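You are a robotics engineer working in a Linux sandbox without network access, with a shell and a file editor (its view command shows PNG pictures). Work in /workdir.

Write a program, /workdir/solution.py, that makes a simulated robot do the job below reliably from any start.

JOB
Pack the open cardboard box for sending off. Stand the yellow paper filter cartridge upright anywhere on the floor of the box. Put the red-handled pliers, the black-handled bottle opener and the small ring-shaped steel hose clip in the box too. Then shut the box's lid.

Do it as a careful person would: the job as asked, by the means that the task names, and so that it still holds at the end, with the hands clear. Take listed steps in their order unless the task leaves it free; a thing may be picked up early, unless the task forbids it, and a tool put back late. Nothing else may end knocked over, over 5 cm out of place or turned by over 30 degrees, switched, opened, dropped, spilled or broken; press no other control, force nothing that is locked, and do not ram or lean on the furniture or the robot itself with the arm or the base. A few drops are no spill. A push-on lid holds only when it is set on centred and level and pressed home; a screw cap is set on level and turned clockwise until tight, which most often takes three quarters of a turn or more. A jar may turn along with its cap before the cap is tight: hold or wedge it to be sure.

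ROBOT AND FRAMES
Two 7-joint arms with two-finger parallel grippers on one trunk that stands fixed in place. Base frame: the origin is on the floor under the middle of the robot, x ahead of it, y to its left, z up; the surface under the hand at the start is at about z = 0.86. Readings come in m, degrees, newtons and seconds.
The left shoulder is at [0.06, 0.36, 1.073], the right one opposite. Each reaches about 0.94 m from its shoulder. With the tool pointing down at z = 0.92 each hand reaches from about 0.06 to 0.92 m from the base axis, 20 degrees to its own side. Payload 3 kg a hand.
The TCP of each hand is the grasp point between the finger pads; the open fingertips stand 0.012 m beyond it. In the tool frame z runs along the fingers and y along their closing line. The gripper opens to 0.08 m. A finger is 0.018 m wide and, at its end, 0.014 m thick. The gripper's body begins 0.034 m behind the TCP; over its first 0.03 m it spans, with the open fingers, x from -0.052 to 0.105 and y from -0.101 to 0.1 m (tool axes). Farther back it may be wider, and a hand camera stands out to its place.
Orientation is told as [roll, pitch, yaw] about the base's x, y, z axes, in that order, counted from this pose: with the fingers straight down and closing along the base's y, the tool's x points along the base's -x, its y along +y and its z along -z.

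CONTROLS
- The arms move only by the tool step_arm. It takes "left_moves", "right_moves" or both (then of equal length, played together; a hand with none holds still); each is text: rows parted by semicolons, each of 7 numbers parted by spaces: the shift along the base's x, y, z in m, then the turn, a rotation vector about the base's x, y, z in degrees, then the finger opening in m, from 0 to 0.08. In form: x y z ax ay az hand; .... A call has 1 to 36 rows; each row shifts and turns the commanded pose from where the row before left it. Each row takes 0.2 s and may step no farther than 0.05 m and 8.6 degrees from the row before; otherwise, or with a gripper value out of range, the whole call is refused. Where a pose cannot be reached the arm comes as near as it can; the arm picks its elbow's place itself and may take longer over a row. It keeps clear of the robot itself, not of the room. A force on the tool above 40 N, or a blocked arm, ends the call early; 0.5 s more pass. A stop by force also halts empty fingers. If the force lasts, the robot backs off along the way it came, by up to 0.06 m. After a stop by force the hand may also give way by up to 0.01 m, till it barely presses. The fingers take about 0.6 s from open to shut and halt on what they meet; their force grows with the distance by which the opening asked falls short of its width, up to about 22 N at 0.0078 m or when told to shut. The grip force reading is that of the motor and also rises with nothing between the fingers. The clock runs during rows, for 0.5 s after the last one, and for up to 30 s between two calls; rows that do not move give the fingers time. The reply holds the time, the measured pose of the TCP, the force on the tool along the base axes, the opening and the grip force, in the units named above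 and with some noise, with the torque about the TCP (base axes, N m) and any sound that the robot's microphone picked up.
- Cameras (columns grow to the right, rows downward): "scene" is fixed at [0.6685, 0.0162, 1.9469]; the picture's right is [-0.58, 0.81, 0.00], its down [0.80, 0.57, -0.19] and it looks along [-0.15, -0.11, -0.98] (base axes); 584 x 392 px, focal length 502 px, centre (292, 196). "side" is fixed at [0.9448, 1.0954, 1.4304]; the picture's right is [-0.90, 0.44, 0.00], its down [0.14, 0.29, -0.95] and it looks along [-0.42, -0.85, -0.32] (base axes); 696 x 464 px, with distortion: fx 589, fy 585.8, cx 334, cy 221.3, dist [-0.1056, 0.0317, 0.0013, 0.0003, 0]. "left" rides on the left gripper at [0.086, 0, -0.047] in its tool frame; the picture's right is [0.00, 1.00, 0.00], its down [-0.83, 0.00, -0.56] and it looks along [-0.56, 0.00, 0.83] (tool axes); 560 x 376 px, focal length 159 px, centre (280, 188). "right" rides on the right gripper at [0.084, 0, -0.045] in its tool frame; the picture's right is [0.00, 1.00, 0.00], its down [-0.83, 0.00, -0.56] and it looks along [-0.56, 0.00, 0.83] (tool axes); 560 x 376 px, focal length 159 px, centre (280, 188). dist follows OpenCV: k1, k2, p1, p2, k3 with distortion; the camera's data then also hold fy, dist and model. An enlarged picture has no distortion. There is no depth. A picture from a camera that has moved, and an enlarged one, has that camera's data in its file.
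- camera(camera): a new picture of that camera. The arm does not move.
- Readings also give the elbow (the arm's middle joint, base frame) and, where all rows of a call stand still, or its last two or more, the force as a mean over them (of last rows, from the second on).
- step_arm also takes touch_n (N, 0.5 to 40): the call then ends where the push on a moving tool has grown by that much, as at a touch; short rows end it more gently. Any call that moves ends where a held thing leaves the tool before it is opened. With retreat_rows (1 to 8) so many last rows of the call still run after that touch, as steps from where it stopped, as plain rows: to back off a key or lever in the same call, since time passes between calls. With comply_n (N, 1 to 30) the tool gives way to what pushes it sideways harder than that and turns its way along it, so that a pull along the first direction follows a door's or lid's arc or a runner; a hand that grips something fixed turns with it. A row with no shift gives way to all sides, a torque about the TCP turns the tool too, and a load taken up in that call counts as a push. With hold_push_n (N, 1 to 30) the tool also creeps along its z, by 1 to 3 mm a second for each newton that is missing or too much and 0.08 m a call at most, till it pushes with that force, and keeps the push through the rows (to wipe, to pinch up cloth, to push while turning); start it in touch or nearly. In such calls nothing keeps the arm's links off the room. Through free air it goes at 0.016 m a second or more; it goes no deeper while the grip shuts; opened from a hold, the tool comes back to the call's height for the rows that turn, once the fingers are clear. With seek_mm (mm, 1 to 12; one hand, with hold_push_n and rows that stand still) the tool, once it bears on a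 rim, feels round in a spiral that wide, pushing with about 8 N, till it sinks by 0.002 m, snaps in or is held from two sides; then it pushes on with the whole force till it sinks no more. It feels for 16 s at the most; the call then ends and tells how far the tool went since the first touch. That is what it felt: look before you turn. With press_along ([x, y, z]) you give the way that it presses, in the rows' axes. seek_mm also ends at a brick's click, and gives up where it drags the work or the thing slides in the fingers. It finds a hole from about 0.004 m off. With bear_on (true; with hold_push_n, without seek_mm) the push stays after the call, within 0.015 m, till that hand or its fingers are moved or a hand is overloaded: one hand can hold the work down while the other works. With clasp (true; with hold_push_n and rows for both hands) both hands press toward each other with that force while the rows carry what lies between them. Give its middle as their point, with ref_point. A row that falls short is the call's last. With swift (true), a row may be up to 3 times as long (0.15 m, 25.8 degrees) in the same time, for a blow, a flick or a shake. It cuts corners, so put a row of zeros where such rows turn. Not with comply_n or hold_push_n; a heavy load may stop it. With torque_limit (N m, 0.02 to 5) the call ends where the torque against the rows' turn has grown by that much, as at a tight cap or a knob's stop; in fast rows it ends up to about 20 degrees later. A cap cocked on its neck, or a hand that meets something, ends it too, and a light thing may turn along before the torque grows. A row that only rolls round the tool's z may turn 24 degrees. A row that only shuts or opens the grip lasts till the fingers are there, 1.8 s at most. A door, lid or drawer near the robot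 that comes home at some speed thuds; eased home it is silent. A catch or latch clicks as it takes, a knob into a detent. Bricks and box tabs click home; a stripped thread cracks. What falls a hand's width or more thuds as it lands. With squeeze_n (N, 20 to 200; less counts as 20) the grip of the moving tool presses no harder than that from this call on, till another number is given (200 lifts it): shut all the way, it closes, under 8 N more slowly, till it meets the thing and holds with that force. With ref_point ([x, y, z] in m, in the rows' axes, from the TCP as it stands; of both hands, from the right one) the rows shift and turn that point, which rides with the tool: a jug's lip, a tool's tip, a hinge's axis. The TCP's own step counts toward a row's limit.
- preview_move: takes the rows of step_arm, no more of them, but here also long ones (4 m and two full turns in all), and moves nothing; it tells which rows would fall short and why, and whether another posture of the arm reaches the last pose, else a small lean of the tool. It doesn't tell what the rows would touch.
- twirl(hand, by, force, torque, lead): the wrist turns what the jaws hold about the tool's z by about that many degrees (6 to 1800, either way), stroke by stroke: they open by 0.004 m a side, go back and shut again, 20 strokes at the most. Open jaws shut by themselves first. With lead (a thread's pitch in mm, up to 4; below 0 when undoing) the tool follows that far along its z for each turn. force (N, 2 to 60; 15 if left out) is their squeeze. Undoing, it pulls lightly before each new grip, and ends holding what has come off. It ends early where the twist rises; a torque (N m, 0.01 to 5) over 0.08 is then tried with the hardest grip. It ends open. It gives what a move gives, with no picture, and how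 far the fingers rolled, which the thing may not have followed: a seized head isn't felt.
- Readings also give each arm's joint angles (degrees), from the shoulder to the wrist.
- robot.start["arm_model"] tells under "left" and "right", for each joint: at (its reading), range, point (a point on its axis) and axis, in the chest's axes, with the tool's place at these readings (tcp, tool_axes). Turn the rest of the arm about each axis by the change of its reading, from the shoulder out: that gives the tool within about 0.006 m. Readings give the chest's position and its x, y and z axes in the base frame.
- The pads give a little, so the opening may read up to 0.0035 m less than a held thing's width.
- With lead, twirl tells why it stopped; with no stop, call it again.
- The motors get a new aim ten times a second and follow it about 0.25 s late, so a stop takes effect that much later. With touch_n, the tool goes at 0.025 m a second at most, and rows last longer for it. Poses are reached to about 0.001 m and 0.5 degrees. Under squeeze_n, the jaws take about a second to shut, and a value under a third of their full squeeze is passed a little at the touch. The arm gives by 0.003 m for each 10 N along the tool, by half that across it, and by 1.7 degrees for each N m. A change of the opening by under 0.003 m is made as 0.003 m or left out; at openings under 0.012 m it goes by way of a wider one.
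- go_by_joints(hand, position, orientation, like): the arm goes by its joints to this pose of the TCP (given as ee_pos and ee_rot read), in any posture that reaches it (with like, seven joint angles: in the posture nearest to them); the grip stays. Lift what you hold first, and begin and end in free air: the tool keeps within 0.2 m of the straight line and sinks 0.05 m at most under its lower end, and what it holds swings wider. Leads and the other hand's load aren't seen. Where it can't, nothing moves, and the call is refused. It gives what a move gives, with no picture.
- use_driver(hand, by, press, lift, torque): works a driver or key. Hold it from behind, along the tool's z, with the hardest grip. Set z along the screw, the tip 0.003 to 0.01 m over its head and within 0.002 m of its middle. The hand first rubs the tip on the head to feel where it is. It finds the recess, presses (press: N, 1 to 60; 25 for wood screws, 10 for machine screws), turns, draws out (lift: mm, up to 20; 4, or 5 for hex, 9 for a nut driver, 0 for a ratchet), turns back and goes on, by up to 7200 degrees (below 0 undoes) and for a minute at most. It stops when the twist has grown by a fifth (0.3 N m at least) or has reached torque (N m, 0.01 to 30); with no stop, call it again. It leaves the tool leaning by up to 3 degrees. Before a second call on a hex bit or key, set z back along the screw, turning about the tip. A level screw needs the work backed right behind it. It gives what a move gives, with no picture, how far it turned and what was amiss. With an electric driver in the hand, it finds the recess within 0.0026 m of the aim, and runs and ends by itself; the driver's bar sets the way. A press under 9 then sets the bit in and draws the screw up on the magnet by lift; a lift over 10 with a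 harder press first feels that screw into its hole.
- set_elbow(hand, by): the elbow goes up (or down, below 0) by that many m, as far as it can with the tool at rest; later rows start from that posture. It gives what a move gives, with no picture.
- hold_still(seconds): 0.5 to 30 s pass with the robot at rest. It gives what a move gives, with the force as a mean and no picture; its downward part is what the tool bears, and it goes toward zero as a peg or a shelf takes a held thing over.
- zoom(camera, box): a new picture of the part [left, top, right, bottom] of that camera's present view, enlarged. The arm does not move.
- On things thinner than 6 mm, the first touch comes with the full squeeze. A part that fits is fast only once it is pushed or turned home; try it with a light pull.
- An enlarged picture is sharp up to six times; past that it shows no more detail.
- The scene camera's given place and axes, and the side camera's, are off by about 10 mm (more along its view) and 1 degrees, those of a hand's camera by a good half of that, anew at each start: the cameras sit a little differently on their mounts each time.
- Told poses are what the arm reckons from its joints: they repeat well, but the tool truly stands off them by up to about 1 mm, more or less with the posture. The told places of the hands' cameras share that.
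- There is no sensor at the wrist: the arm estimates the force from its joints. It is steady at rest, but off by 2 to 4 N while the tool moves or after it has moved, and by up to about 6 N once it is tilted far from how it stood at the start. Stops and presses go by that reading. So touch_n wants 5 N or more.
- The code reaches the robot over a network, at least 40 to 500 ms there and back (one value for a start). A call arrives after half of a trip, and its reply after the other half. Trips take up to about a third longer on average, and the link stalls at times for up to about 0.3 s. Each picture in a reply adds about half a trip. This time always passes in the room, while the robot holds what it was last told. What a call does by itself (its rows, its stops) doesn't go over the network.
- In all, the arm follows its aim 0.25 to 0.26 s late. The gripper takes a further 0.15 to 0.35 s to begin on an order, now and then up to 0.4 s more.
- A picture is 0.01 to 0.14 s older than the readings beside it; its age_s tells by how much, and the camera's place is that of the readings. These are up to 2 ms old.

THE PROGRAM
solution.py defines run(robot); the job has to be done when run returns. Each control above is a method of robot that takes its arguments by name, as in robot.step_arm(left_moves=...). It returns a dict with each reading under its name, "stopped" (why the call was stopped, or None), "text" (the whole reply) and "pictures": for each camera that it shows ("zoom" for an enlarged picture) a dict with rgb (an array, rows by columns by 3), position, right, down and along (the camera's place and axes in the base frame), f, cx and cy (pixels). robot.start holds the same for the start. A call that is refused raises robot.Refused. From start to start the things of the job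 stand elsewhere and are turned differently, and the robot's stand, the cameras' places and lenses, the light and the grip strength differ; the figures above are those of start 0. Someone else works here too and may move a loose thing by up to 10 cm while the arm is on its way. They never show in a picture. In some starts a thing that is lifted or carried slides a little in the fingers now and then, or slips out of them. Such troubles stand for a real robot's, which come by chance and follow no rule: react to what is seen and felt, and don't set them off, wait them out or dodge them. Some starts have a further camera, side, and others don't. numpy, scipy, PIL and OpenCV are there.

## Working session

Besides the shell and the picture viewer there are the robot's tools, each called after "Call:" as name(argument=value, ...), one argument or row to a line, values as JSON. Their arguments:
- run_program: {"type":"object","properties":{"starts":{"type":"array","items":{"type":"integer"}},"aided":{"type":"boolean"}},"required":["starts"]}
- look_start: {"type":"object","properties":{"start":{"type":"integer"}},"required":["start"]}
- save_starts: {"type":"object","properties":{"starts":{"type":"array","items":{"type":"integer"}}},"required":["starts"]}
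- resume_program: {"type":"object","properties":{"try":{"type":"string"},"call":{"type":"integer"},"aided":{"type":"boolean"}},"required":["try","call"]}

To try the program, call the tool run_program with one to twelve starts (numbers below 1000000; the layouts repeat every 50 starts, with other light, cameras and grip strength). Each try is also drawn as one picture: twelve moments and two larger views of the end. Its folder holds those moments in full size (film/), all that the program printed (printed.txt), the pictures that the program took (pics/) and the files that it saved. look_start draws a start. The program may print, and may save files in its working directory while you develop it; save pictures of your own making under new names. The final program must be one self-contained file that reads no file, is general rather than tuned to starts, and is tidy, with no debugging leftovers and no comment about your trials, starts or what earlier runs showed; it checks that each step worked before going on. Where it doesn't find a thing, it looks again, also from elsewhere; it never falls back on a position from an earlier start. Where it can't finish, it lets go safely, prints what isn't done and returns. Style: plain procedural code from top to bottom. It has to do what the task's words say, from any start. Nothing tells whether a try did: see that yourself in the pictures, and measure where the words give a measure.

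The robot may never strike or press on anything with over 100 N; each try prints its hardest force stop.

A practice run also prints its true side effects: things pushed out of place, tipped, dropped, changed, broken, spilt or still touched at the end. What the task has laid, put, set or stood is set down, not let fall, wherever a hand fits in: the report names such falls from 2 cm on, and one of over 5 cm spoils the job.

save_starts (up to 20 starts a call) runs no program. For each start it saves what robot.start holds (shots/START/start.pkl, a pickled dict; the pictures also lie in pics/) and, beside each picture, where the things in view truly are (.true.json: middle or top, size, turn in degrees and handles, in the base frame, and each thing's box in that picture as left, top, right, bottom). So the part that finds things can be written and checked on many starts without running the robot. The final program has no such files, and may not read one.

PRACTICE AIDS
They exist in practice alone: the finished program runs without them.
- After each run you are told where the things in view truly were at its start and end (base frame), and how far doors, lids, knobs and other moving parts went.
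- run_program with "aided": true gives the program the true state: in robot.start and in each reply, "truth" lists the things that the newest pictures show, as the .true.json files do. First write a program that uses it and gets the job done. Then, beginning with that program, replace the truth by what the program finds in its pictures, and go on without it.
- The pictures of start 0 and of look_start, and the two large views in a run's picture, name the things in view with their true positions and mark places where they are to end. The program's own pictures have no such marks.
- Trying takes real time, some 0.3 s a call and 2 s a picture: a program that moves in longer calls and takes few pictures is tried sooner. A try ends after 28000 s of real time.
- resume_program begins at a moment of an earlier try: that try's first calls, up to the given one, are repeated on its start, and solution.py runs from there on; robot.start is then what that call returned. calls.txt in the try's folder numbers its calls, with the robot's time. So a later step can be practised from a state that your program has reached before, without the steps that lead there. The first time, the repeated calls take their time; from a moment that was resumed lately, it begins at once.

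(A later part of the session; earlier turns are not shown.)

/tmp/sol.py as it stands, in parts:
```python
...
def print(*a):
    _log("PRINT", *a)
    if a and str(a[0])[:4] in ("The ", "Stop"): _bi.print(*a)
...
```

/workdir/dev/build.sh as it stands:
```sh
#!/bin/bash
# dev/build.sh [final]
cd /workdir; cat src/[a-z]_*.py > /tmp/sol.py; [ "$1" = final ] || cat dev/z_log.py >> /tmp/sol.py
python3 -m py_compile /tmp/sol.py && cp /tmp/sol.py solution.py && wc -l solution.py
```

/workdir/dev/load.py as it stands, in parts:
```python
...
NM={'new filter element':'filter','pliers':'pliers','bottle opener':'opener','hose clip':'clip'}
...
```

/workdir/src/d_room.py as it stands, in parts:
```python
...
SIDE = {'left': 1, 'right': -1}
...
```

```bash
cd /workdir && cat src/d_room.py src/e_plans.py
```

```text
# ---------------------------------------------------------------- room for the arm

DOWN = np.diag([-1.0, 1, -1])
SIDE = {'left': 1, 'right': -1}
UPPER_ARM, FOREARM, ELBOW_BEND, WRIST_BACK, WRIST_ASIDE = 0.3266, 0.3928, 0.0825, 0.207, 0.088
MOST_STRETCH, MOST_TWIST = 0.69, 148
AMPLE = 0.03
BARRED = 100.0
HEIGHT = {'filter': FILTER_HEIGHT, 'pliers': 0.016, 'opener': 0.023, 'clip': 0.012}


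def tool_axes(yaw, lean=(0, 0, 0)):
    return Rotation.from_rotvec(np.radians(lean)).as_matrix() @ turn(Z, yaw) @ DOWN


def yaw_and_lean(axes):
    """The inverse of tool_axes: a turn about the vertical, then a level rotation vector."""
    axis = np.cross(axes[:, 2], Z)
    lean = axis * np.arctan2(np.linalg.norm(axis), -axes[2, 2]) / max(np.linalg.norm(axis), 1e-9)
    return bearing(-Rotation.from_rotvec(-lean).apply(axes[:, 0])), np.degrees(lean)


def twist(world, hand, pose):
    """How far the last joint stands from the middle of its range."""
    return wrap(yaw_and_lean(pose[1])[0] - bearing(pose[0] - world['shoulder'][hand]) + 45 * SIDE[hand])


def wrist_centre(world, hand, pose):
    behind = pose[0] - WRIST_BACK * pose[1][:, 2]
    inward = (world['shoulder'][hand] - behind) * [1, 1, 0]
    inward -= (inward @ pose[1][:, 2]) * pose[1][:, 2]
    return behind + WRIST_ASIDE * inward / np.linalg.norm(inward)


def stretch(world, hand, pose):
    return np.linalg.norm(wrist_centre(world, hand, pose) - world['shoulder'][hand])


def strain(world, hand, pose):
    """How awkward a pose is for an arm; BARRED or more out of its reach."""
    length, angle = stretch(world, hand, pose), abs(twist(world, hand, pose))
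    refused = any(hand == other and np.allclose(pose[0], position, atol=0.03) and np.allclose(pose[1], axes, atol=0.15)
                  for other, (position, axes) in world['unreached'])
    excess = max(0, 100 * (length - MOST_STRETCH), angle - MOST_TWIST)
    if refused or excess or length < 0.22 or pose[1][2, 2] > -0.55:
        return BARRED + excess
    return 0.4 * max(0, length - 0.65) / 0.04 + 0.4 * max(0, angle - 120) / 30 + 0.1 * angle / 150


def block(x, y, z, radius=0.0):
    """A prism: a block over these ranges, widened by the radius in its own x-y plane."""
    spans = np.array([x, y, z], float)
    return spans.mean(1), np.eye(3), np.ptp(spans, axis=1) / 2, radius


def bar(start, end, across, half_width, radius):
    """A prism from one point to another, round in the plane square to across."""
    along = (end - start) / np.linalg.norm(end - start)
    across = across - (across @ along) * along
    across /= np.linalg.norm(across)
    half = np.array([np.linalg.norm(end - start) / 2, 0, half_width])
    return (start + end) / 2, np.stack([along, np.cross(across, along), across], 1), half, radius


def moved(pose, prisms):
    return [(*compose(pose, (middle, axes)), half, radius) for middle, axes, half, radius in prisms]


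HAND = [block((-0.02, 0.02), (-0.094, 0.094), (-0.04, -0.032)),
        block((-0.026, 0.026), (-0.1, 0.1), (-0.046, -0.04)),
        block((-0.032, 0.032), (-0.104, 0.104), (-0.105, -0.046)),
        block((-0.052, -0.03), (-0.018, 0.018), (-0.082, -0.044)),
        block((0.03, 0.11), (-0.025, 0.025), (-0.1, -0.051)),
        block((0, 0), (-0.06, 0.06), (-0.16, -0.11), 0.032),
        block((0, 0), (0, 0), (-0.21, -0.1), 0.048)]
FINGER = [(0.009, 0.0155, (-0.008, 0.012)), (0.0105, 0.021, (-0.02, -0.008)), (0.0105, 0.026, (-0.034, -0.02))]


def finger_prisms(pose, opening):
    return moved(pose, [block((-width, width), (side * opening / 2, side * (opening / 2 + depth)), span)
                        for width, depth, span in FINGER for side in (-1, 1)])


def link_prisms(world, hand, pose):
    """The wrist and the forearm, with the elbow up."""
    shoulder, wrist = world['shoulder'][hand], wrist_centre(world, hand, pose)
    length = np.linalg.norm(wrist - shoulder)
    along, across = (wrist - shoulder) / length, heading(bearing(wrist - shoulder) - 90)
    ahead = min((UPPER_ARM ** 2 - FOREARM ** 2 + length ** 2) / (2 * length), UPPER_ARM)
    elbow = shoulder + ahead * along + np.sqrt(UPPER_ARM ** 2 - ahead ** 2) * np.cross(across, along)
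    elbow += ELBOW_BEND * np.cross(across, wrist - elbow) / FOREARM
    inner = 0.035 * SIDE[hand] * across
    return [bar(pose[0] - WRIST_BACK * pose[1][:, 2], wrist, across, 0.06, 0.052),
            bar(wrist + inner, elbow + inner, across, 0.095, 0.056)]


def thing_prisms(name, frame):
    height = (0, HEIGHT[name])
    if name == 'pliers':
        parts = [block((-0.08, -0.01), (-0.021, 0.021), height, 0.007), block((-0.01, 0.012), (-0.016, 0.016), height, 0.007),
                 block((0.02, 0.078), (0, 0), height, 0.0125)]
    elif name == 'opener':
        parts = [block((-0.06, 0.012), (0, 0), height, 0.0105), block((0.04, 0.058), (-0.01, 0.01), height, 0.01),
                 block((0.012, 0.04), (0, 0), height, 0.007)]
    else:
        parts = [block((0, 0), (0, 0), height, FILTER_RADIUS if name == 'filter' else CLIP_RADIUS + 0.004)]
    return moved(frame, parts)


def thing_frame(thing):
    """The pose of a thing's foot; the filter's z runs along its axis."""
    if thing['name'] == 'filter' and thing['lying']:
        foot = thing['at'] + FILTER_RADIUS * Z - FILTER_HEIGHT / 2 * heading(thing['yaw'])
        return foot, turn(Z, thing['yaw']) @ turn(Y, 90)
    return thing['at'], turn(Z, thing['yaw'])


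def thing_points(thing):
    flat = lattice(np.arange(-0.09, 0.095, 0.003), np.arange(-0.03, 0.031, 0.003))
    flat = flat[stroke_distance(flat, OUTLINES[thing['name']]) < 0.0015]
    levels = spaced(0.006, HEIGHT[thing['name']], 0.011)
    return placed(thing_frame(thing), np.vstack([np.insert(flat, 2, z, axis=1) for z in levels]))


def lid_section(lid, flap):
    reach = np.append(np.arange(0, 0.03, 0.002), spaced(0.03, LID, 0.008))
    return np.vstack([HINGE + reach[:, None] * card_direction(lid), spaced(lid_edge(lid), flap_edge(lid, flap), 0.006)])


def box_points(box):
    """Points on the walls, and on both faces of the lid with a margin for the doubt about its angle."""
    xs, ys = spaced(-INNER_X, INNER_X, 0.003), spaced(INNER_FRONT, INNER_Y, 0.004)
    depths = np.array([0, 0.006, 0.014, 0.024, 0.036, 0.05])
    cards = np.vstack([lid_section(box['lid'], box['flap']) + 0.004 * card_direction(box['lid'] - 90),
                       lid_section(box['lid'] + 3, box['flap'])[15:]])
    return from_box(box, np.vstack([lattice(xs, [BOX_FRONT, INNER_FRONT], FRONT_RIM - depths),
                                    lattice(xs, [INNER_Y], RIM - depths),
                                    lattice([-BOX_X, -INNER_X, INNER_X, BOX_X], ys, RIM - depths),
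                                    (cards[:, None] + xs[:, None] * X).reshape(-1, 3)]))


def obstacles(world, but=None, names=HEIGHT, with_box=True):
    """Points on the box and the things, as three rows."""
    parts = [thing_points(thing) for name, thing in world['things'].items() if name != but and name in names]
    parts += [box_points(world['box'])] if with_box and world['box'] else []
    return np.ascontiguousarray(np.vstack(parts + [np.zeros((0, 3))]).T)


def gap(prisms, points):
    """The least distance between the prisms and the points, or AMPLE; below 0 where they meet."""
    least = AMPLE
    for middle, axes, half, radius in prisms:
        extent = np.abs(axes) @ (half + [radius, radius, 0]) + max(least, 0)
        near = points[:, (np.abs(points - middle[:, None]) < extent[:, None]).all(0)]
        if near.size:
            beyond = np.abs(axes.T @ (near - middle[:, None])) - half[:, None]
            aside = np.hypot(*np.maximum(beyond[:2], 0)) + np.minimum(beyond[:2].max(0), 0) - radius
            apart = np.hypot(np.maximum(aside, 0), np.maximum(beyond[2], 0)) + np.minimum(np.maximum(aside, beyond[2]), 0)
            least = min(least, apart.min())
    return least


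def lowest(prisms):
    return min(middle[2] - np.abs(axes[2]) @ half - radius * np.linalg.norm(axes[2, :2])
               for middle, axes, half, radius in prisms)


def arm_gap(world, hand, pose, opening, points):
    body = moved(pose, HAND) + link_prisms(world, hand, pose)
    return min(gap(finger_prisms(pose, opening) + body, points), lowest(body) - BENCH)


def crowding(distance, wanted):
    """The cost of a gap that is less than wanted."""
    return max(0, 1 - distance / wanted) ** 2 + BARRED * (np.clip(1.5 - distance / 0.001, 0, None))

# ---------------------------------------------------------------- choosing grips and places

HOVER, NEAR = 0.07, 0.035
OPEN, SHUT, PLAY = 0.08, 0.0, 0.006
DETOUR = 1.5
# Ways in to a grip: how much flatter than the tool's axis, and from how far. A leaning hand can pass under the lid.
APPROACHES = [(1, 0.035), (1, 0.105), (2, 0.105)]
ROUND = ('filter', 'clip')


def make_grip(x, z, width, cost, flip=0, pitch=0):
    """A way to hold a thing: the tool's pose in the thing's frame, and the width between the pads."""
    deeper = max(0, 0.012 * (np.cos(np.radians(pitch)) - 1) + 0.009 * abs(np.sin(np.radians(pitch))))
    return {'pose': (np.array([x, 0, z + deeper]), tool_axes(flip) @ turn(Y, pitch)), 'width': width,
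            'cost': cost + min(abs(pitch), 45) / 80, 'packs': cost == 0}


def bar_grips(z, spots):
    return [make_grip(x, z, width, cost + 0.2 * (pitch != 0), flip, pitch)
            for x, width, cost in spots for flip in (0, 180) for pitch in (0, 28, -28, 42, -42)]


RIGHTING = [make_grip(0, 0.036, 0.044, 0.2, 0, pitch) for pitch in (38, -38)]
GRIPS = {'filter': [make_grip(0, 0.044, 0.044, 0, 0, pitch) for pitch in (0, 25, -25)] + RIGHTING
                   + [make_grip(0, 0.025, 0.044, 2, 0, pitch) for pitch in (90, -90)],
         'pliers': bar_grips(0.0135, [(0.003, 0.048, 0), (-0.007, 0.05, 0.5)]),
         'opener': bar_grips(0.015, [(-0.013, 0.021, 0), (-0.028, 0.022, 0.6), (0.002, 0.018, 0.6)]),
         'clip': [make_grip(0, 0.015, 0.045, 0.2 * (abs(pitch) > 30), 0, pitch) for pitch in (0, 28, -28, 31, -31, 42, -42)]}

# Where each thing goes (x, y, yaw and roll in the box's frame; or the mirror image), and how far it may stray.
SLOTS = {'filter': (0.063, 0.022, 0, 0, 0.008), 'pliers': (0.002, -0.007, -31, 6, 0.02),
         'opener': (-0.041, -0.027, -18, 2, 0.03), 'clip': (-0.028, 0.012, 0, 0, 0.06)}


def has_fallen(thing):
    """Whether the filter lies on its side, or the clip stands on its edge."""
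    return thing['lying'] == (thing['name'] == 'filter')


def like_frames(thing):
    """The frames in which a thing may be taken, with costs for touching the clip's screw or upending the filter."""
    name, frame = thing['name'], thing_frame(thing)
    spins = [0] if name not in ROUND else range(0, 360, 180 if has_fallen(thing) else 12)
    frames = [(compose(frame, (np.zeros(3), turn(Z, spin))), 0.8 * (name == 'clip' and abs(wrap(spin, 180)) > 25))
              for spin in spins]
    if name == 'filter' and thing['lying']:
        frames += [(compose(other, (FILTER_HEIGHT * Z, turn(Y, 180))), 10) for other, _ in frames]
    return frames


def backed(pose, distance):
    return shifted(pose, -distance * pose[1][:, 2])


def cheapest(options, extra):
    """Of (cost, option) pairs, the one that is cheapest with an extra cost, which is worked out only as needed."""
    best = (BARRED, None)
    for cost, option in sorted(options, key=lambda pair: pair[0]):
        if cost >= best[0]:
            break
        best = min(best, (cost + extra(option), option), key=lambda pair: pair[0])
    return best


def pick_gap(world, hand, pick, points):
    """The room that the fingers have to shut, and the arm on its way down; the search ends where there is none."""
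    shifts = np.vstack([spaced(np.zeros(3), pick['hover'][0] - pick['pose'][0], 0.015),
                        pick['hover'][0] - pick['pose'][0] + np.outer([0.03, 0.06, 0.1, 0.14], Z)])
    least = gap(moved(pick['pose'], [block((-0.009, 0.009), pick['opening'] * np.array([-0.5, 0.5]), (-0.034, 0.012))]), points)
    for shift in shifts:
        if least < 0.001:
            break
        least = min(least, arm_gap(world, hand, shifted(pick['pose'], shift), pick['opening'], points))
    return least


def best_pick(world, hand, thing, grip, points):
    """The cost of taking a thing by a grip, and how: the opening, the pose and two poses on the way to it."""
    def extra(pick):
        least = pick_gap(world, hand, pick, points)
        return 3 * crowding(least, 0.015) if least > 0.003 else BARRED

    options = []
    width = grip['width'] + 2 * PLIERS_PIVOT[0] * np.radians(thing.get('spread', 0))
    for frame, spin_cost in like_frames(thing):
        pose = compose(frame, grip['pose'])
        for flatten, beyond in APPROACHES[:1 if pose[1][2, 2] < -0.95 else None]:
            back = -pose[1][:, 2] * [flatten, flatten, 1]
            back /= np.linalg.norm(back)
            near = NEAR * (1 + (thing['name'] == 'filter' and thing['lying'])) / max(back[2], 0.5)
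            way = {'hover': shifted(pose, (near + beyond) * back), 'near': shifted(pose, near * back), 'pose': pose}
            cost = grip['cost'] + spin_cost + 0.3 * flatten * (beyond > HOVER) + max(strain(world, hand, way[key]) for key in ('hover', 'pose'))
            options += [(cost + narrow, dict(way, opening=min(width + play, OPEN))) for play, narrow in ((0.034, 0), (0.016, 0.4))]
    return cheapest(options, extra)


def best_packing(world, hand, name, grip, spots=None):
    """The cost, the tool's pose and the spot for putting a held thing in the box.

    A spot is the thing's x, y and yaw in the box, and its lift and roll when it is let go: the
    gripper's body is longer than the box is wide, so it has to stay above the rim and off the lid.
    """
    box, side = world['box'], world['side']
    everything = obstacles(world, name)
    tall = obstacles(world, name, ['filter'])
    flat = obstacles(world, name, ['pliers', 'opener', 'clip'], False)
    slot_x, slot_y, slot_yaw, slot_roll, stray = SLOTS[name]

    def frames(spot):
        lying = compose(box_frame(box), (np.array([spot[0], spot[1], FLOOR]), turn(Z, spot[2])))
        held = lying if name == 'filter' else compose(lying, (spot[3] * Z, turn(X, spot[4])))
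        return lying, compose(held, grip['pose'])

    def effort(spot):
        lying, pose = frames(spot)
        off_slot = np.hypot(spot[0] - side * slot_x, spot[1] - slot_y)
        return (max(strain(world, hand, pose), strain(world, hand, shifted(pose, HOVER * Z)))
                + (off_slot / stray) ** 2 + 10 * BARRED * (not over_box(box, lying[0], 0.02))
                + (name != 'filter') * (10 * abs(spot[3]) + (spot[4] / 25) ** 2))

    def tightness(spot):
        lying, pose = frames(spot)
        outline = thing_prisms(name, lying)
        overlap = np.clip(1 - gap(outline[:1], flat) / 0.005, 0, 3)
        fall = {'filter': 0, 'clip': spot[3] - 0.002 * overlap}.get(name, spot[3])
        return (1.5 * crowding(gap(finger_prisms(pose, grip['width'] + PLAY), everything), 0.008)
                + 2.5 * crowding(gap(moved(pose, HAND), everything), 0.006)
                + 2 * crowding(gap(link_prisms(world, hand, pose), tall), 0.015)
                + 2 * crowding(gap(outline, tall), 0.009 if name == 'pliers' else 0.012)
                + (0.02 if name == 'clip' else 0.5) * overlap + (max(0, fall - 0.0205) / 0.003) ** 2)

    if spots is None:
        spots = [(side * slot_x, slot_y - nearer, yaw, 0.025 if name == 'clip' else 0.022, side * slot_roll) for nearer in (0, stray / 2)
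                 for yaw in (range(0, 360, 15) if name in ROUND else [90 + side * (slot_yaw - 90)])]
    options = [(effort(spot), spot) for spot in spots]
    cost, spot = cheapest(options, tightness)
    if spot is None:
        cost, spot = min(options)
        if cost >= BARRED:
            return BARRED, None, None
    spot, fit = polish(lambda trial: effort(trial) + tightness(trial), spot, [0.003, 0.002, 2, 0.001, 1], 200)
    return -fit, frames(spot)[1], tuple(spot)


def best_set_down(world, plan):
    """The cost and the tool's pose for setting a held thing on free bench, from where it can be packed."""
    name, hand, grip = plan['name'], plan['hand'], plan['grip']
    points = obstacles(world, name)
    lying = name == 'filter' and grip['pose'][1][2, 2] > -0.5
    outline = thing_points({'name': name, 'at': np.zeros(3), 'yaw': 0, 'lying': False})[::7]
    sequels = [(0, packer, other) for packer in SIDE for other in RIGHTING] if lying else plan['packings']
    options = []
    for x, y, yaw in lattice(np.arange(0.51, 0.7, 0.03), np.arange(-0.15, 0.31, 0.03), range(0, 360, 30)):
        thing = {'name': name, 'at': np.array([x, y, BENCH]), 'yaw': yaw, 'lying': lying}
        room = bench_room(world, placed((thing['at'], turn(Z, yaw)), outline)).min()
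        pose = compose(thing_frame(thing), grip['pose'])
        if room < 0.008 or strain(world, hand, pose) >= BARRED:
            continue
        cost = strain(world, hand, shifted(pose, HOVER * Z)) + 2 * crowding(room, 0.045)
        for packing, packer, other in sequels:
            facing = bearing(thing['at'] - world['shoulder'][packer]) if name in ROUND and not lying else yaw
            later = compose(thing_frame(dict(thing, yaw=facing)), other['pose'])
            onward = min(packing + 2 * strain(world, packer, backed(later, HOVER)), 10)
            options.append((cost + onward + other['cost'], (pose, packer, later)))

    def extra(option):
        pose, packer, later = option
        mine = min(arm_gap(world, hand, shifted(pose, rise * Z), grip['width'] + 0.02, points) for rise in (0, 0.05, 0.1))
        return 2 * crowding(mine, 0.02) + min(2 * crowding(arm_gap(world, packer, later, 0.07, points), 0.025), 10)

    cost, option = cheapest(options, extra)
    return cost, option and option[0]


def bench_room(world, points):
    """How far the points are from anything but bare bench."""
    cells = np.round((points[:, :2] - SHARED_AREA[::2]) / ROOM_CELL).astype(int)
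    return world['room'][tuple(np.clip(cells, 0, np.array(world['room'].shape) - 1).T)]


def plan_move(world, thing, detour):
    """The hand, grip and pose to take a thing by, and whether it goes straight to the box.

    The detour is the cost of setting it down on the way.
    """
    name = thing['name']
    points = obstacles(world, name)
    packings, plans = [], []
    for hand, grip in itertools.product(SIDE, GRIPS[name]):
        packing, _, spot = best_packing(world, hand, name, grip) if grip['packs'] else (BARRED, None, None)
        packings += [(packing, hand, grip)] * int(packing < BARRED)
        cost, pick = best_pick(world, hand, thing, grip, points)
        if pick:
            plans.append((cost, packing, dict(pick, hand=hand, grip=grip, spot=spot)))
    indirect = detour + min([BARRED] + [packing for packing, _, _ in packings])
    cost, packing, plan = min(plans, key=lambda plan: plan[0] + min(plan[1], indirect), default=(BARRED, BARRED, None))
    if cost + min(packing, indirect) >= BARRED:
        world['unreached'].clear()
        raise Failed(f'no hand has room to move the {name}')
    return dict(plan, name=name, lying=thing['lying'], packings=packings, direct=packing < indirect,
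                cost=cost + min(packing, indirect))


def move_cost(world, name):
    try:
        return plan_move(world, world['things'][name], DETOUR)['cost']
    except (Failed, KeyError):
        return BARRED


def choose_side(world):
    """The end of the box for the filter with which the filter and the pliers are easiest to pack."""
    return min((1, -1), key=lambda side: sum(move_cost(dict(world, side=side), name) for name in ('filter', 'pliers')))
```

```bash
cd /workdir && cat > dev/t_rel2.py <<'EOF'
exec(open('/workdir/dev/load.py').read())
name=sys.argv[1]
for run in sys.argv[2:]:
    D=pickle.load(open(f'/workdir/runs/{run}/rec.pkl','rb')); T=D['track']
    for h in SIDE:
        for i,((c0,a),(c1,b)) in enumerate(zip(T,T[1:])):
            if a[h+'_grasp_force']>8 and b[h+'_grasp_force']<8 and a[h+'_ee_pos'][2]<.93 and not 'left the' in (b['stopped'] or ''):
                tr=lambda r:{NM.get(t['name'],t['name']+(' floor' if 'top' in t else '')):t for t in r.get('truth') or []}
                A=tr(a)
                if name in A and np.linalg.norm(np.array(A[name]['centre'])-a[h+'_ee_pos'])<.04:
                    print(run)
                    for c,r in T[i-1:i+4]:
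                        t=tr(r).get(name)
                        print('  ',c,r['time_s'],np.round(r[h+'_ee_pos'],4),'op',r[h+'_opening'],r[h+'_grasp_force'],t and (np.round(t['centre'],4),t['tilt']),(r['stopped'] or '')[:40])
EOF
python3 dev/t_rel2.py pliers $(ls runs | grep '^021'); grep -h -i "fall" runs/021_*/*.txt | head
```

```text
021_start70
   110 209.0 [0.7 0.  0.9] op 0.0481 38.5 (array([0.7, 0. , 0.9]), 1) 
   112 211.5 [0.7 0.  0.9] op 0.0481 38.6 (array([0.7, 0. , 0.9]), 1) 
   113 213.5 [0.7 0.  0.9] op 0.0492 0.4 (array([0.7, 0. , 0.9]), 1) 
   114 214.8 [0.7 0.  0.9] op 0.054 0.0 (array([0.7, 0. , 0.9]), 1) 
   116 217.3 [0.7 0.  0.9] op 0.054 0.0 (array([0.7, 0. , 0.9]), 1) 
021_start70
   136 256.8 [ 0.6 -0.2  0.9] op 0.0481 39.0 (array([ 0.6, -0.3,  0.9]), 7) 
   138 259.1 [ 0.6 -0.2  0.9] op 0.0481 39.2 (array([ 0.6, -0.3,  0.9]), 7) 
   139 261.0 [ 0.6 -0.2  0.9] op 0.0492 0.1 (array([ 0.6, -0.3,  0.9]), 1) 
   140 262.6 [ 0.6 -0.2  0.9] op 0.054 0.0 (array([ 0.6, -0.3,  0.9]), 1) 
   142 265.0 [ 0.6 -0.2  1. ] op 0.054 0.0 (array([ 0.6, -0.3,  0.9]), 1) 
021_start76
   105 152.2 [ 0.6 -0.1  0.9] op 0.0483 39.7 (array([ 0.6, -0.1,  0.9]), 1) 
   107 153.8 [ 0.6 -0.1  0.9] op 0.0476 39.8 (array([ 0.6, -0.1,  0.9]), 1) stopped in row 5 (left hand): the force 
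   108 155.3 [ 0.6 -0.1  0.9] op 0.0488 0.8 (array([ 0.6, -0.1,  0.9]), 1) 
   109 156.3 [ 0.6 -0.1  0.9] op 0.0536 0.1 (array([ 0.6, -0.1,  0.9]), 1) 
   111 157.9 [ 0.6 -0.1  0.9] op 0.0536 0.1 (array([ 0.6, -0.1,  0.9]), 1) 
021_start76
   132 189.3 [ 0.7 -0.3  0.9] op 0.0483 40.1 (array([ 0.7, -0.3,  0.9]), 6) 
   134 190.9 [ 0.7 -0.3  0.9] op 0.0483 40.0 (array([ 0.7, -0.3,  0.9]), 6) 
   135 192.5 [ 0.7 -0.3  0.9] op 0.0492 0.0 (array([ 0.7, -0.3,  0.9]), 1) 
   136 193.5 [ 0.7 -0.3  0.9] op 0.0543 0.0 (array([ 0.7, -0.3,  0.9]), 1) 
   138 195.1 [ 0.7 -0.3  1. ] op 0.0543 0.1 (array([ 0.7, -0.3,  0.9]), 1) 
021_start77
   114 181.2 [ 0.5 -0.4  0.9] op 0.0488 19.3 (array([ 0.5, -0.3,  0.9]), 6) 
   116 182.8 [ 0.5 -0.4  0.9] op 0.0488 18.9 (array([ 0.5, -0.3,  0.9]), 6) 
   117 184.4 [ 0.5 -0.4  0.9] op 0.0497 0.1 (array([ 0.5, -0.3,  0.9]), 1) 
   118 185.4 [ 0.5 -0.4  0.9] op 0.0547 0.1 (array([ 0.5, -0.3,  0.9]), 1) 
   120 187.1 [ 0.5 -0.4  1. ] op 0.0547 0.1 (array([ 0.5, -0.3,  0.9]), 1) 
021_start79
   108 162.0 [ 0.5 -0.   0.9] op 0.0483 30.9 (array([ 0.5, -0. ,  0.9]), 2) 
   110 163.9 [ 0.5 -0.   0.9] op 0.0483 31.0 (array([ 0.5, -0. ,  0.9]), 1) 
   111 165.5 [ 0.5 -0.   0.9] op 0.0493 0.3 (array([ 0.5, -0. ,  0.9]), 1) 
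   112 166.7 [ 0.5 -0.   0.9] op 0.0544 0.1 (array([ 0.5, -0. ,  0.9]), 1) 
   114 168.5 [ 0.5 -0.   0.9] op 0.0544 0.0 (array([ 0.5, -0. ,  0.9]), 1) 
021_start79
   136 205.8 [ 0.7 -0.3  0.9] op 0.0483 31.0 (array([ 0.7, -0.3,  0.9]), 6) 
   138 207.6 [ 0.7 -0.3  0.9] op 0.0483 30.9 (array([ 0.7, -0.3,  0.9]), 7) 
   139 209.3 [ 0.7 -0.3  0.9] op 0.0491 0.0 (array([ 0.7, -0.3,  0.9]), 1) 
   140 210.3 [ 0.7 -0.3  0.9] op 0.0542 0.0 (array([ 0.7, -0.3,  0.9]), 1) 
   142 212.1 [ 0.7 -0.3  1. ] op 0.0542 0.1 (array([ 0.7, -0.3,  0.9]), 1) 
```

```bash
cd /workdir && sed -n '112,122p' runs/021_start77/calls.txt | cut -c1-160; ls runs/021_start77; python3 - <<'EOF'
import pickle,numpy as np
D=pickle.load(open('/workdir/runs/021_start77/rec.pkl','rb'))
for c,r in D['track']:
    if c in (116,117,118,120):
        print(c,r['right_ee_pos'],r['right_ee_rot'],r['right_opening'])
        for t in r['truth']:
            if 'plier' in t['name']: print('   ',t)
EOF
```

```text
112 178.2 s step_arm
113 178.3 s preview_move
114 181.2 s step_arm
115 181.2 s preview_move
116 182.8 s step_arm
117 184.4 s step_arm
118 185.4 s step_arm
119 185.5 s preview_move
120 187.1 s step_arm
121 187.2 s preview_move
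122 189.1 s step_arm
calls.txt
film
film.png
log.txt
pics
printed.txt
rec.pkl
solution.py
116 [0.5358, -0.3566, 0.8969] [6.1, 0.2, 37.1] 0.0488
    {'name': 'pliers', 'centre': [0.532, -0.349, 0.892], 'size': [0.173, 0.04, 0.016], 'yaw': -143.0, 'tilt': 6, 'foot_top_z': [0.879, 0.904], 'handles': [[0.569, -0.331, 0.89]]}
117 [0.5361, -0.3566, 0.8964] [6.0, 0.2, 37.1] 0.0497
    {'name': 'pliers', 'centre': [0.532, -0.349, 0.87], 'size': [0.173, 0.04, 0.016], 'yaw': -142.0, 'tilt': 1, 'foot_top_z': [0.861, 0.879], 'handles': [[0.568, -0.33, 0.869]]}
118 [0.5361, -0.3566, 0.8964] [6.0, 0.2, 37.1] 0.0547
    {'name': 'pliers', 'centre': [0.532, -0.349, 0.87], 'size': [0.173, 0.04, 0.016], 'yaw': -142.0, 'tilt': 1, 'foot_top_z': [0.861, 0.879], 'handles': [[0.568, -0.33, 0.869]]}
120 [0.5349, -0.3559, 0.9663] [5.4, -0.2, 37.6] 0.0547
    {'name': 'pliers', 'centre': [0.532, -0.349, 0.87], 'size': [0.173, 0.04, 0.016], 'yaw': -142.0, 'tilt': 1, 'foot_top_z': [0.861, 0.879], 'handles': [[0.568, -0.33, 0.869]]}
```

```bash
cd /workdir && cat > solution.py <<'EOF'
def run(robot):
    def go(rows, **k):
        r = robot.step_arm(right_moves=rows, **k)
        print(r['right_ee_pos'], r['right_ee_rot'], r['right_opening'], r['right_contact_force'], r['stopped'],
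              [(t['centre'], t['tilt'], t['foot_top_z']) for t in r.get('truth') or [] if 'plier' in t['name']])
    go('0 0 0.004 0 0 0 0.0403; 0 0 0 3.01 -3.99 0 0.0403; 0 0 0 3.01 -3.99 0 0.0403')
    go('0 0 0 0 0 0 0.0547')
    go(';'.join(['0 0 0.015 0 0 0 0.0547'] * 6))
    robot.camera(camera='right')
EOF
```

```text
(no output)
```

Call:
resume_program(
  try="021_start77",
  call=116,
  aided=true,
)

```text
start 77: the program ran to its end; ended at 187 s after 4 calls; force stops 0; side effects: pliers was let fall 3 cm into its place; picture: runs/022_start77/film.png
truly, at the start (base frame, m): new filter element middle [0.433, -0.064, 0.885], turned 82.0 degrees; cardboard box top [0.533, -0.344, 0.862], turned 6.0 degrees; pliers middle [0.592, 0.135, 0.868], turned 178.0 degrees; bottle opener middle [0.579, 0.277, 0.872], turned -100.0 degrees; hose clip middle [0.476, 0.025, 0.866], turned 141.0 degrees; cardboard box lid middle [0.522, -0.228, 0.977], turned to 130.1 degrees (shut 0.0, open 170.0); cardboard box tuck flap middle [0.516, -0.19, 1.048], turned to 59.0 degrees (shut 0.0, open 100.0); cardboard box front flap middle [0.54, -0.417, 0.89], turned to 0.0 degrees (shut 0.0, open 88.0); cardboard box middle [0.533, -0.344, 0.891], turned 6.0 degrees
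truly, at the end (base frame, m): new filter element middle [0.473, -0.332, 0.887], turned -134.0 degrees; cardboard box top [0.533, -0.344, 0.862], turned 6.0 degrees; pliers middle [0.534, -0.346, 0.87], turned -143.0 degrees; bottle opener middle [0.579, 0.277, 0.872], turned -100.0 degrees; hose clip middle [0.476, 0.025, 0.866], turned 141.0 degrees; cardboard box lid middle [0.522, -0.229, 0.977], turned to 130.2 degrees (shut 0.0, open 170.0); cardboard box middle [0.533, -0.344, 0.891], turned 6.0 degrees; cardboard box front flap middle [0.54, -0.417, 0.89], turned to 0.0 degrees (shut 0.0, open 88.0); cardboard box tuck flap middle [0.516, -0.19, 1.048], turned to 59.0 degrees (shut 0.0, open 100.0); microfibre cloth middle [0.77, -0.56, 0.866], its own corners [[0.658, -0.482, 0.863], [0.684, -0.655, 0.863], [0.881, -0.638, 0.864], [0.856, -0.453, 0.863]], 95% lying open; bit ratchet middle [0.789, -0.135, 0.867], turned -6.0 degrees; bit rail middle [0.87, -0.285, 0.866], turned -98.0 degrees; bit ratchet drive socket middle [0.835, -0.14, 0.878], turned to 0.0 degrees (shut 0.0, open 360.0)
truly, parts that move: cardboard box lid turns from 0 (shut) to 170 (open) degrees: 130.1 at the start, 130.1 to 130.2 on the way, 130.2 at the end; cardboard box tuck flap turns from 0 (shut) to 100 (open) degrees: 59 at the start, 59 to 59 on the way, 59 at the end; cardboard box front flap turns from 0 (shut) to 88 (open) degrees: 0 at the start, 0 to 0 on the way, 0 at the end; bit ratchet drive socket turns from 0 (shut) to 360 (open) degrees: 0 at the start, 0 to 0 on the way, 0 at the end
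[0.5354, -0.3564, 0.8999] [6.2, -9.8, 37.2] 0.0488 [2.3, -0.6, -2.2] None [([0.533, -0.348, 0.895], 10, [0.873, 0.918])]
[0.5353, -0.3566, 0.9003] [6.2, -9.8, 37.2] 0.0547 [1.7, -1.0, 0.5] None [([0.534, -0.346, 0.87], 1, [0.861, 0.879])]
[0.5354, -0.3563, 0.9904] [6.1, -9.8, 37.2] 0.0547 [2.3, -1.2, 0.0] None [([0.534, -0.346, 0.87], 1, [0.861, 0.879])]
```

```bash
cd /workdir && cat > solution.py <<'EOF'
def run(robot):
    def go(rows, **k):
        r = robot.step_arm(right_moves=rows, **k)
        print(r['right_ee_pos'], r['right_ee_rot'], r['right_opening'], r['right_contact_force'], r['stopped'],
              [(t['centre'], t['tilt'], t['foot_top_z']) for t in r.get('truth') or [] if 'plier' in t['name']])
    go('0 0 0.016 0 0 0 0.0403;' + ';'.join(['0 0 0 3.61 -4.79 0 0.0403'] * 4))
    go(';'.join(['0 0 -0.002 0 0 0 0.0403'] * 4), touch_n=7)
    go('0 0 0 0 0 0 0.0547')
    go(';'.join(['0 0 0.015 0 0 0 0.0547'] * 6))
    robot.camera(camera='right')
EOF
```

```text
(no output)
```

Call:
resume_program(
  try="021_start77",
  call=116,
  aided=true,
)

```text
start 77: the program ran to its end; ended at 189 s after 5 calls; force stops 0; side effects: pliers was let fall 4 cm into its place; picture: runs/023_start77/film.png
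truly, at the start (base frame, m): new filter element middle [0.433, -0.064, 0.885], turned 82.0 degrees; cardboard box top [0.533, -0.344, 0.862], turned 6.0 degrees; pliers middle [0.592, 0.135, 0.868], turned 178.0 degrees; bottle opener middle [0.579, 0.277, 0.872], turned -100.0 degrees; hose clip middle [0.476, 0.025, 0.866], turned 141.0 degrees; cardboard box lid middle [0.522, -0.228, 0.977], turned to 130.1 degrees (shut 0.0, open 170.0); cardboard box tuck flap middle [0.516, -0.19, 1.048], turned to 59.0 degrees (shut 0.0, open 100.0); cardboard box front flap middle [0.54, -0.417, 0.89], turned to 0.0 degrees (shut 0.0, open 88.0); cardboard box middle [0.533, -0.344, 0.891], turned 6.0 degrees
truly, at the end (base frame, m): new filter element middle [0.473, -0.332, 0.887], turned -134.0 degrees; cardboard box top [0.533, -0.344, 0.862], turned 6.0 degrees; pliers middle [0.539, -0.344, 0.87], turned -144.0 degrees; bottle opener middle [0.579, 0.277, 0.872], turned -100.0 degrees; hose clip middle [0.476, 0.025, 0.866], turned 141.0 degrees; cardboard box lid middle [0.522, -0.228, 0.977], turned to 130.6 degrees (shut 0.0, open 170.0); cardboard box middle [0.533, -0.344, 0.891], turned 6.0 degrees; cardboard box front flap middle [0.54, -0.417, 0.89], turned to 0.0 degrees (shut 0.0, open 88.0); cardboard box tuck flap middle [0.516, -0.189, 1.047], turned to 59.0 degrees (shut 0.0, open 100.0); microfibre cloth middle [0.77, -0.56, 0.866], its own corners [[0.658, -0.482, 0.863], [0.684, -0.655, 0.863], [0.881, -0.638, 0.864], [0.856, -0.453, 0.863]], 95% lying open; bit ratchet middle [0.789, -0.135, 0.867], turned -6.0 degrees; bit rail middle [0.87, -0.285, 0.866], turned -98.0 degrees; bit ratchet drive socket middle [0.835, -0.14, 0.878], turned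 to 0.0 degrees (shut 0.0, open 360.0)
truly, parts that move: cardboard box lid turns from 0 (shut) to 170 (open) degrees: 130.1 at the start, 130.1 to 130.6 on the way, 130.6 at the end; cardboard box tuck flap turns from 0 (shut) to 100 (open) degrees: 59 at the start, 59 to 59 on the way, 59 at the end; cardboard box front flap turns from 0 (shut) to 88 (open) degrees: 0 at the start, 0 to 0 on the way, 0 at the end; bit ratchet drive socket turns from 0 (shut) to 360 (open) degrees: 0 at the start, 0 to 0 on the way, 0 at the end
[0.5353, -0.3568, 0.9134] [5.8, -23.0, 36.9] 0.0488 [2.2, 1.0, 2.7] None [([0.534, -0.348, 0.91], 22, [0.869, 0.95])]
[0.5351, -0.357, 0.9108] [5.7, -21.5, 37.0] 0.0488 [0.9, 0.3, 1.5] stopped in row 4 (right hand): the force on the tool changed by as much as was asked; the commanded pose now lies on the row's line, as far along as the tool got [([0.533, -0.349, 0.907], 21, [0.868, 0.946])]
[0.5351, -0.357, 0.911] [5.5, -21.6, 37.1] 0.0547 [0.3, 0.0, 2.3] None [([0.539, -0.344, 0.87], 1, [0.861, 0.879])]
[0.5351, -0.3574, 1.0006] [5.6, -22.1, 37.0] 0.0547 [0.3, 0.1, -0.5] None [([0.539, -0.344, 0.87], 1, [0.861, 0.879])]
```

```bash
cd /workdir && dev/build.sh && cp -r src dev/src_021
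```

```text
1821 solution.py
```

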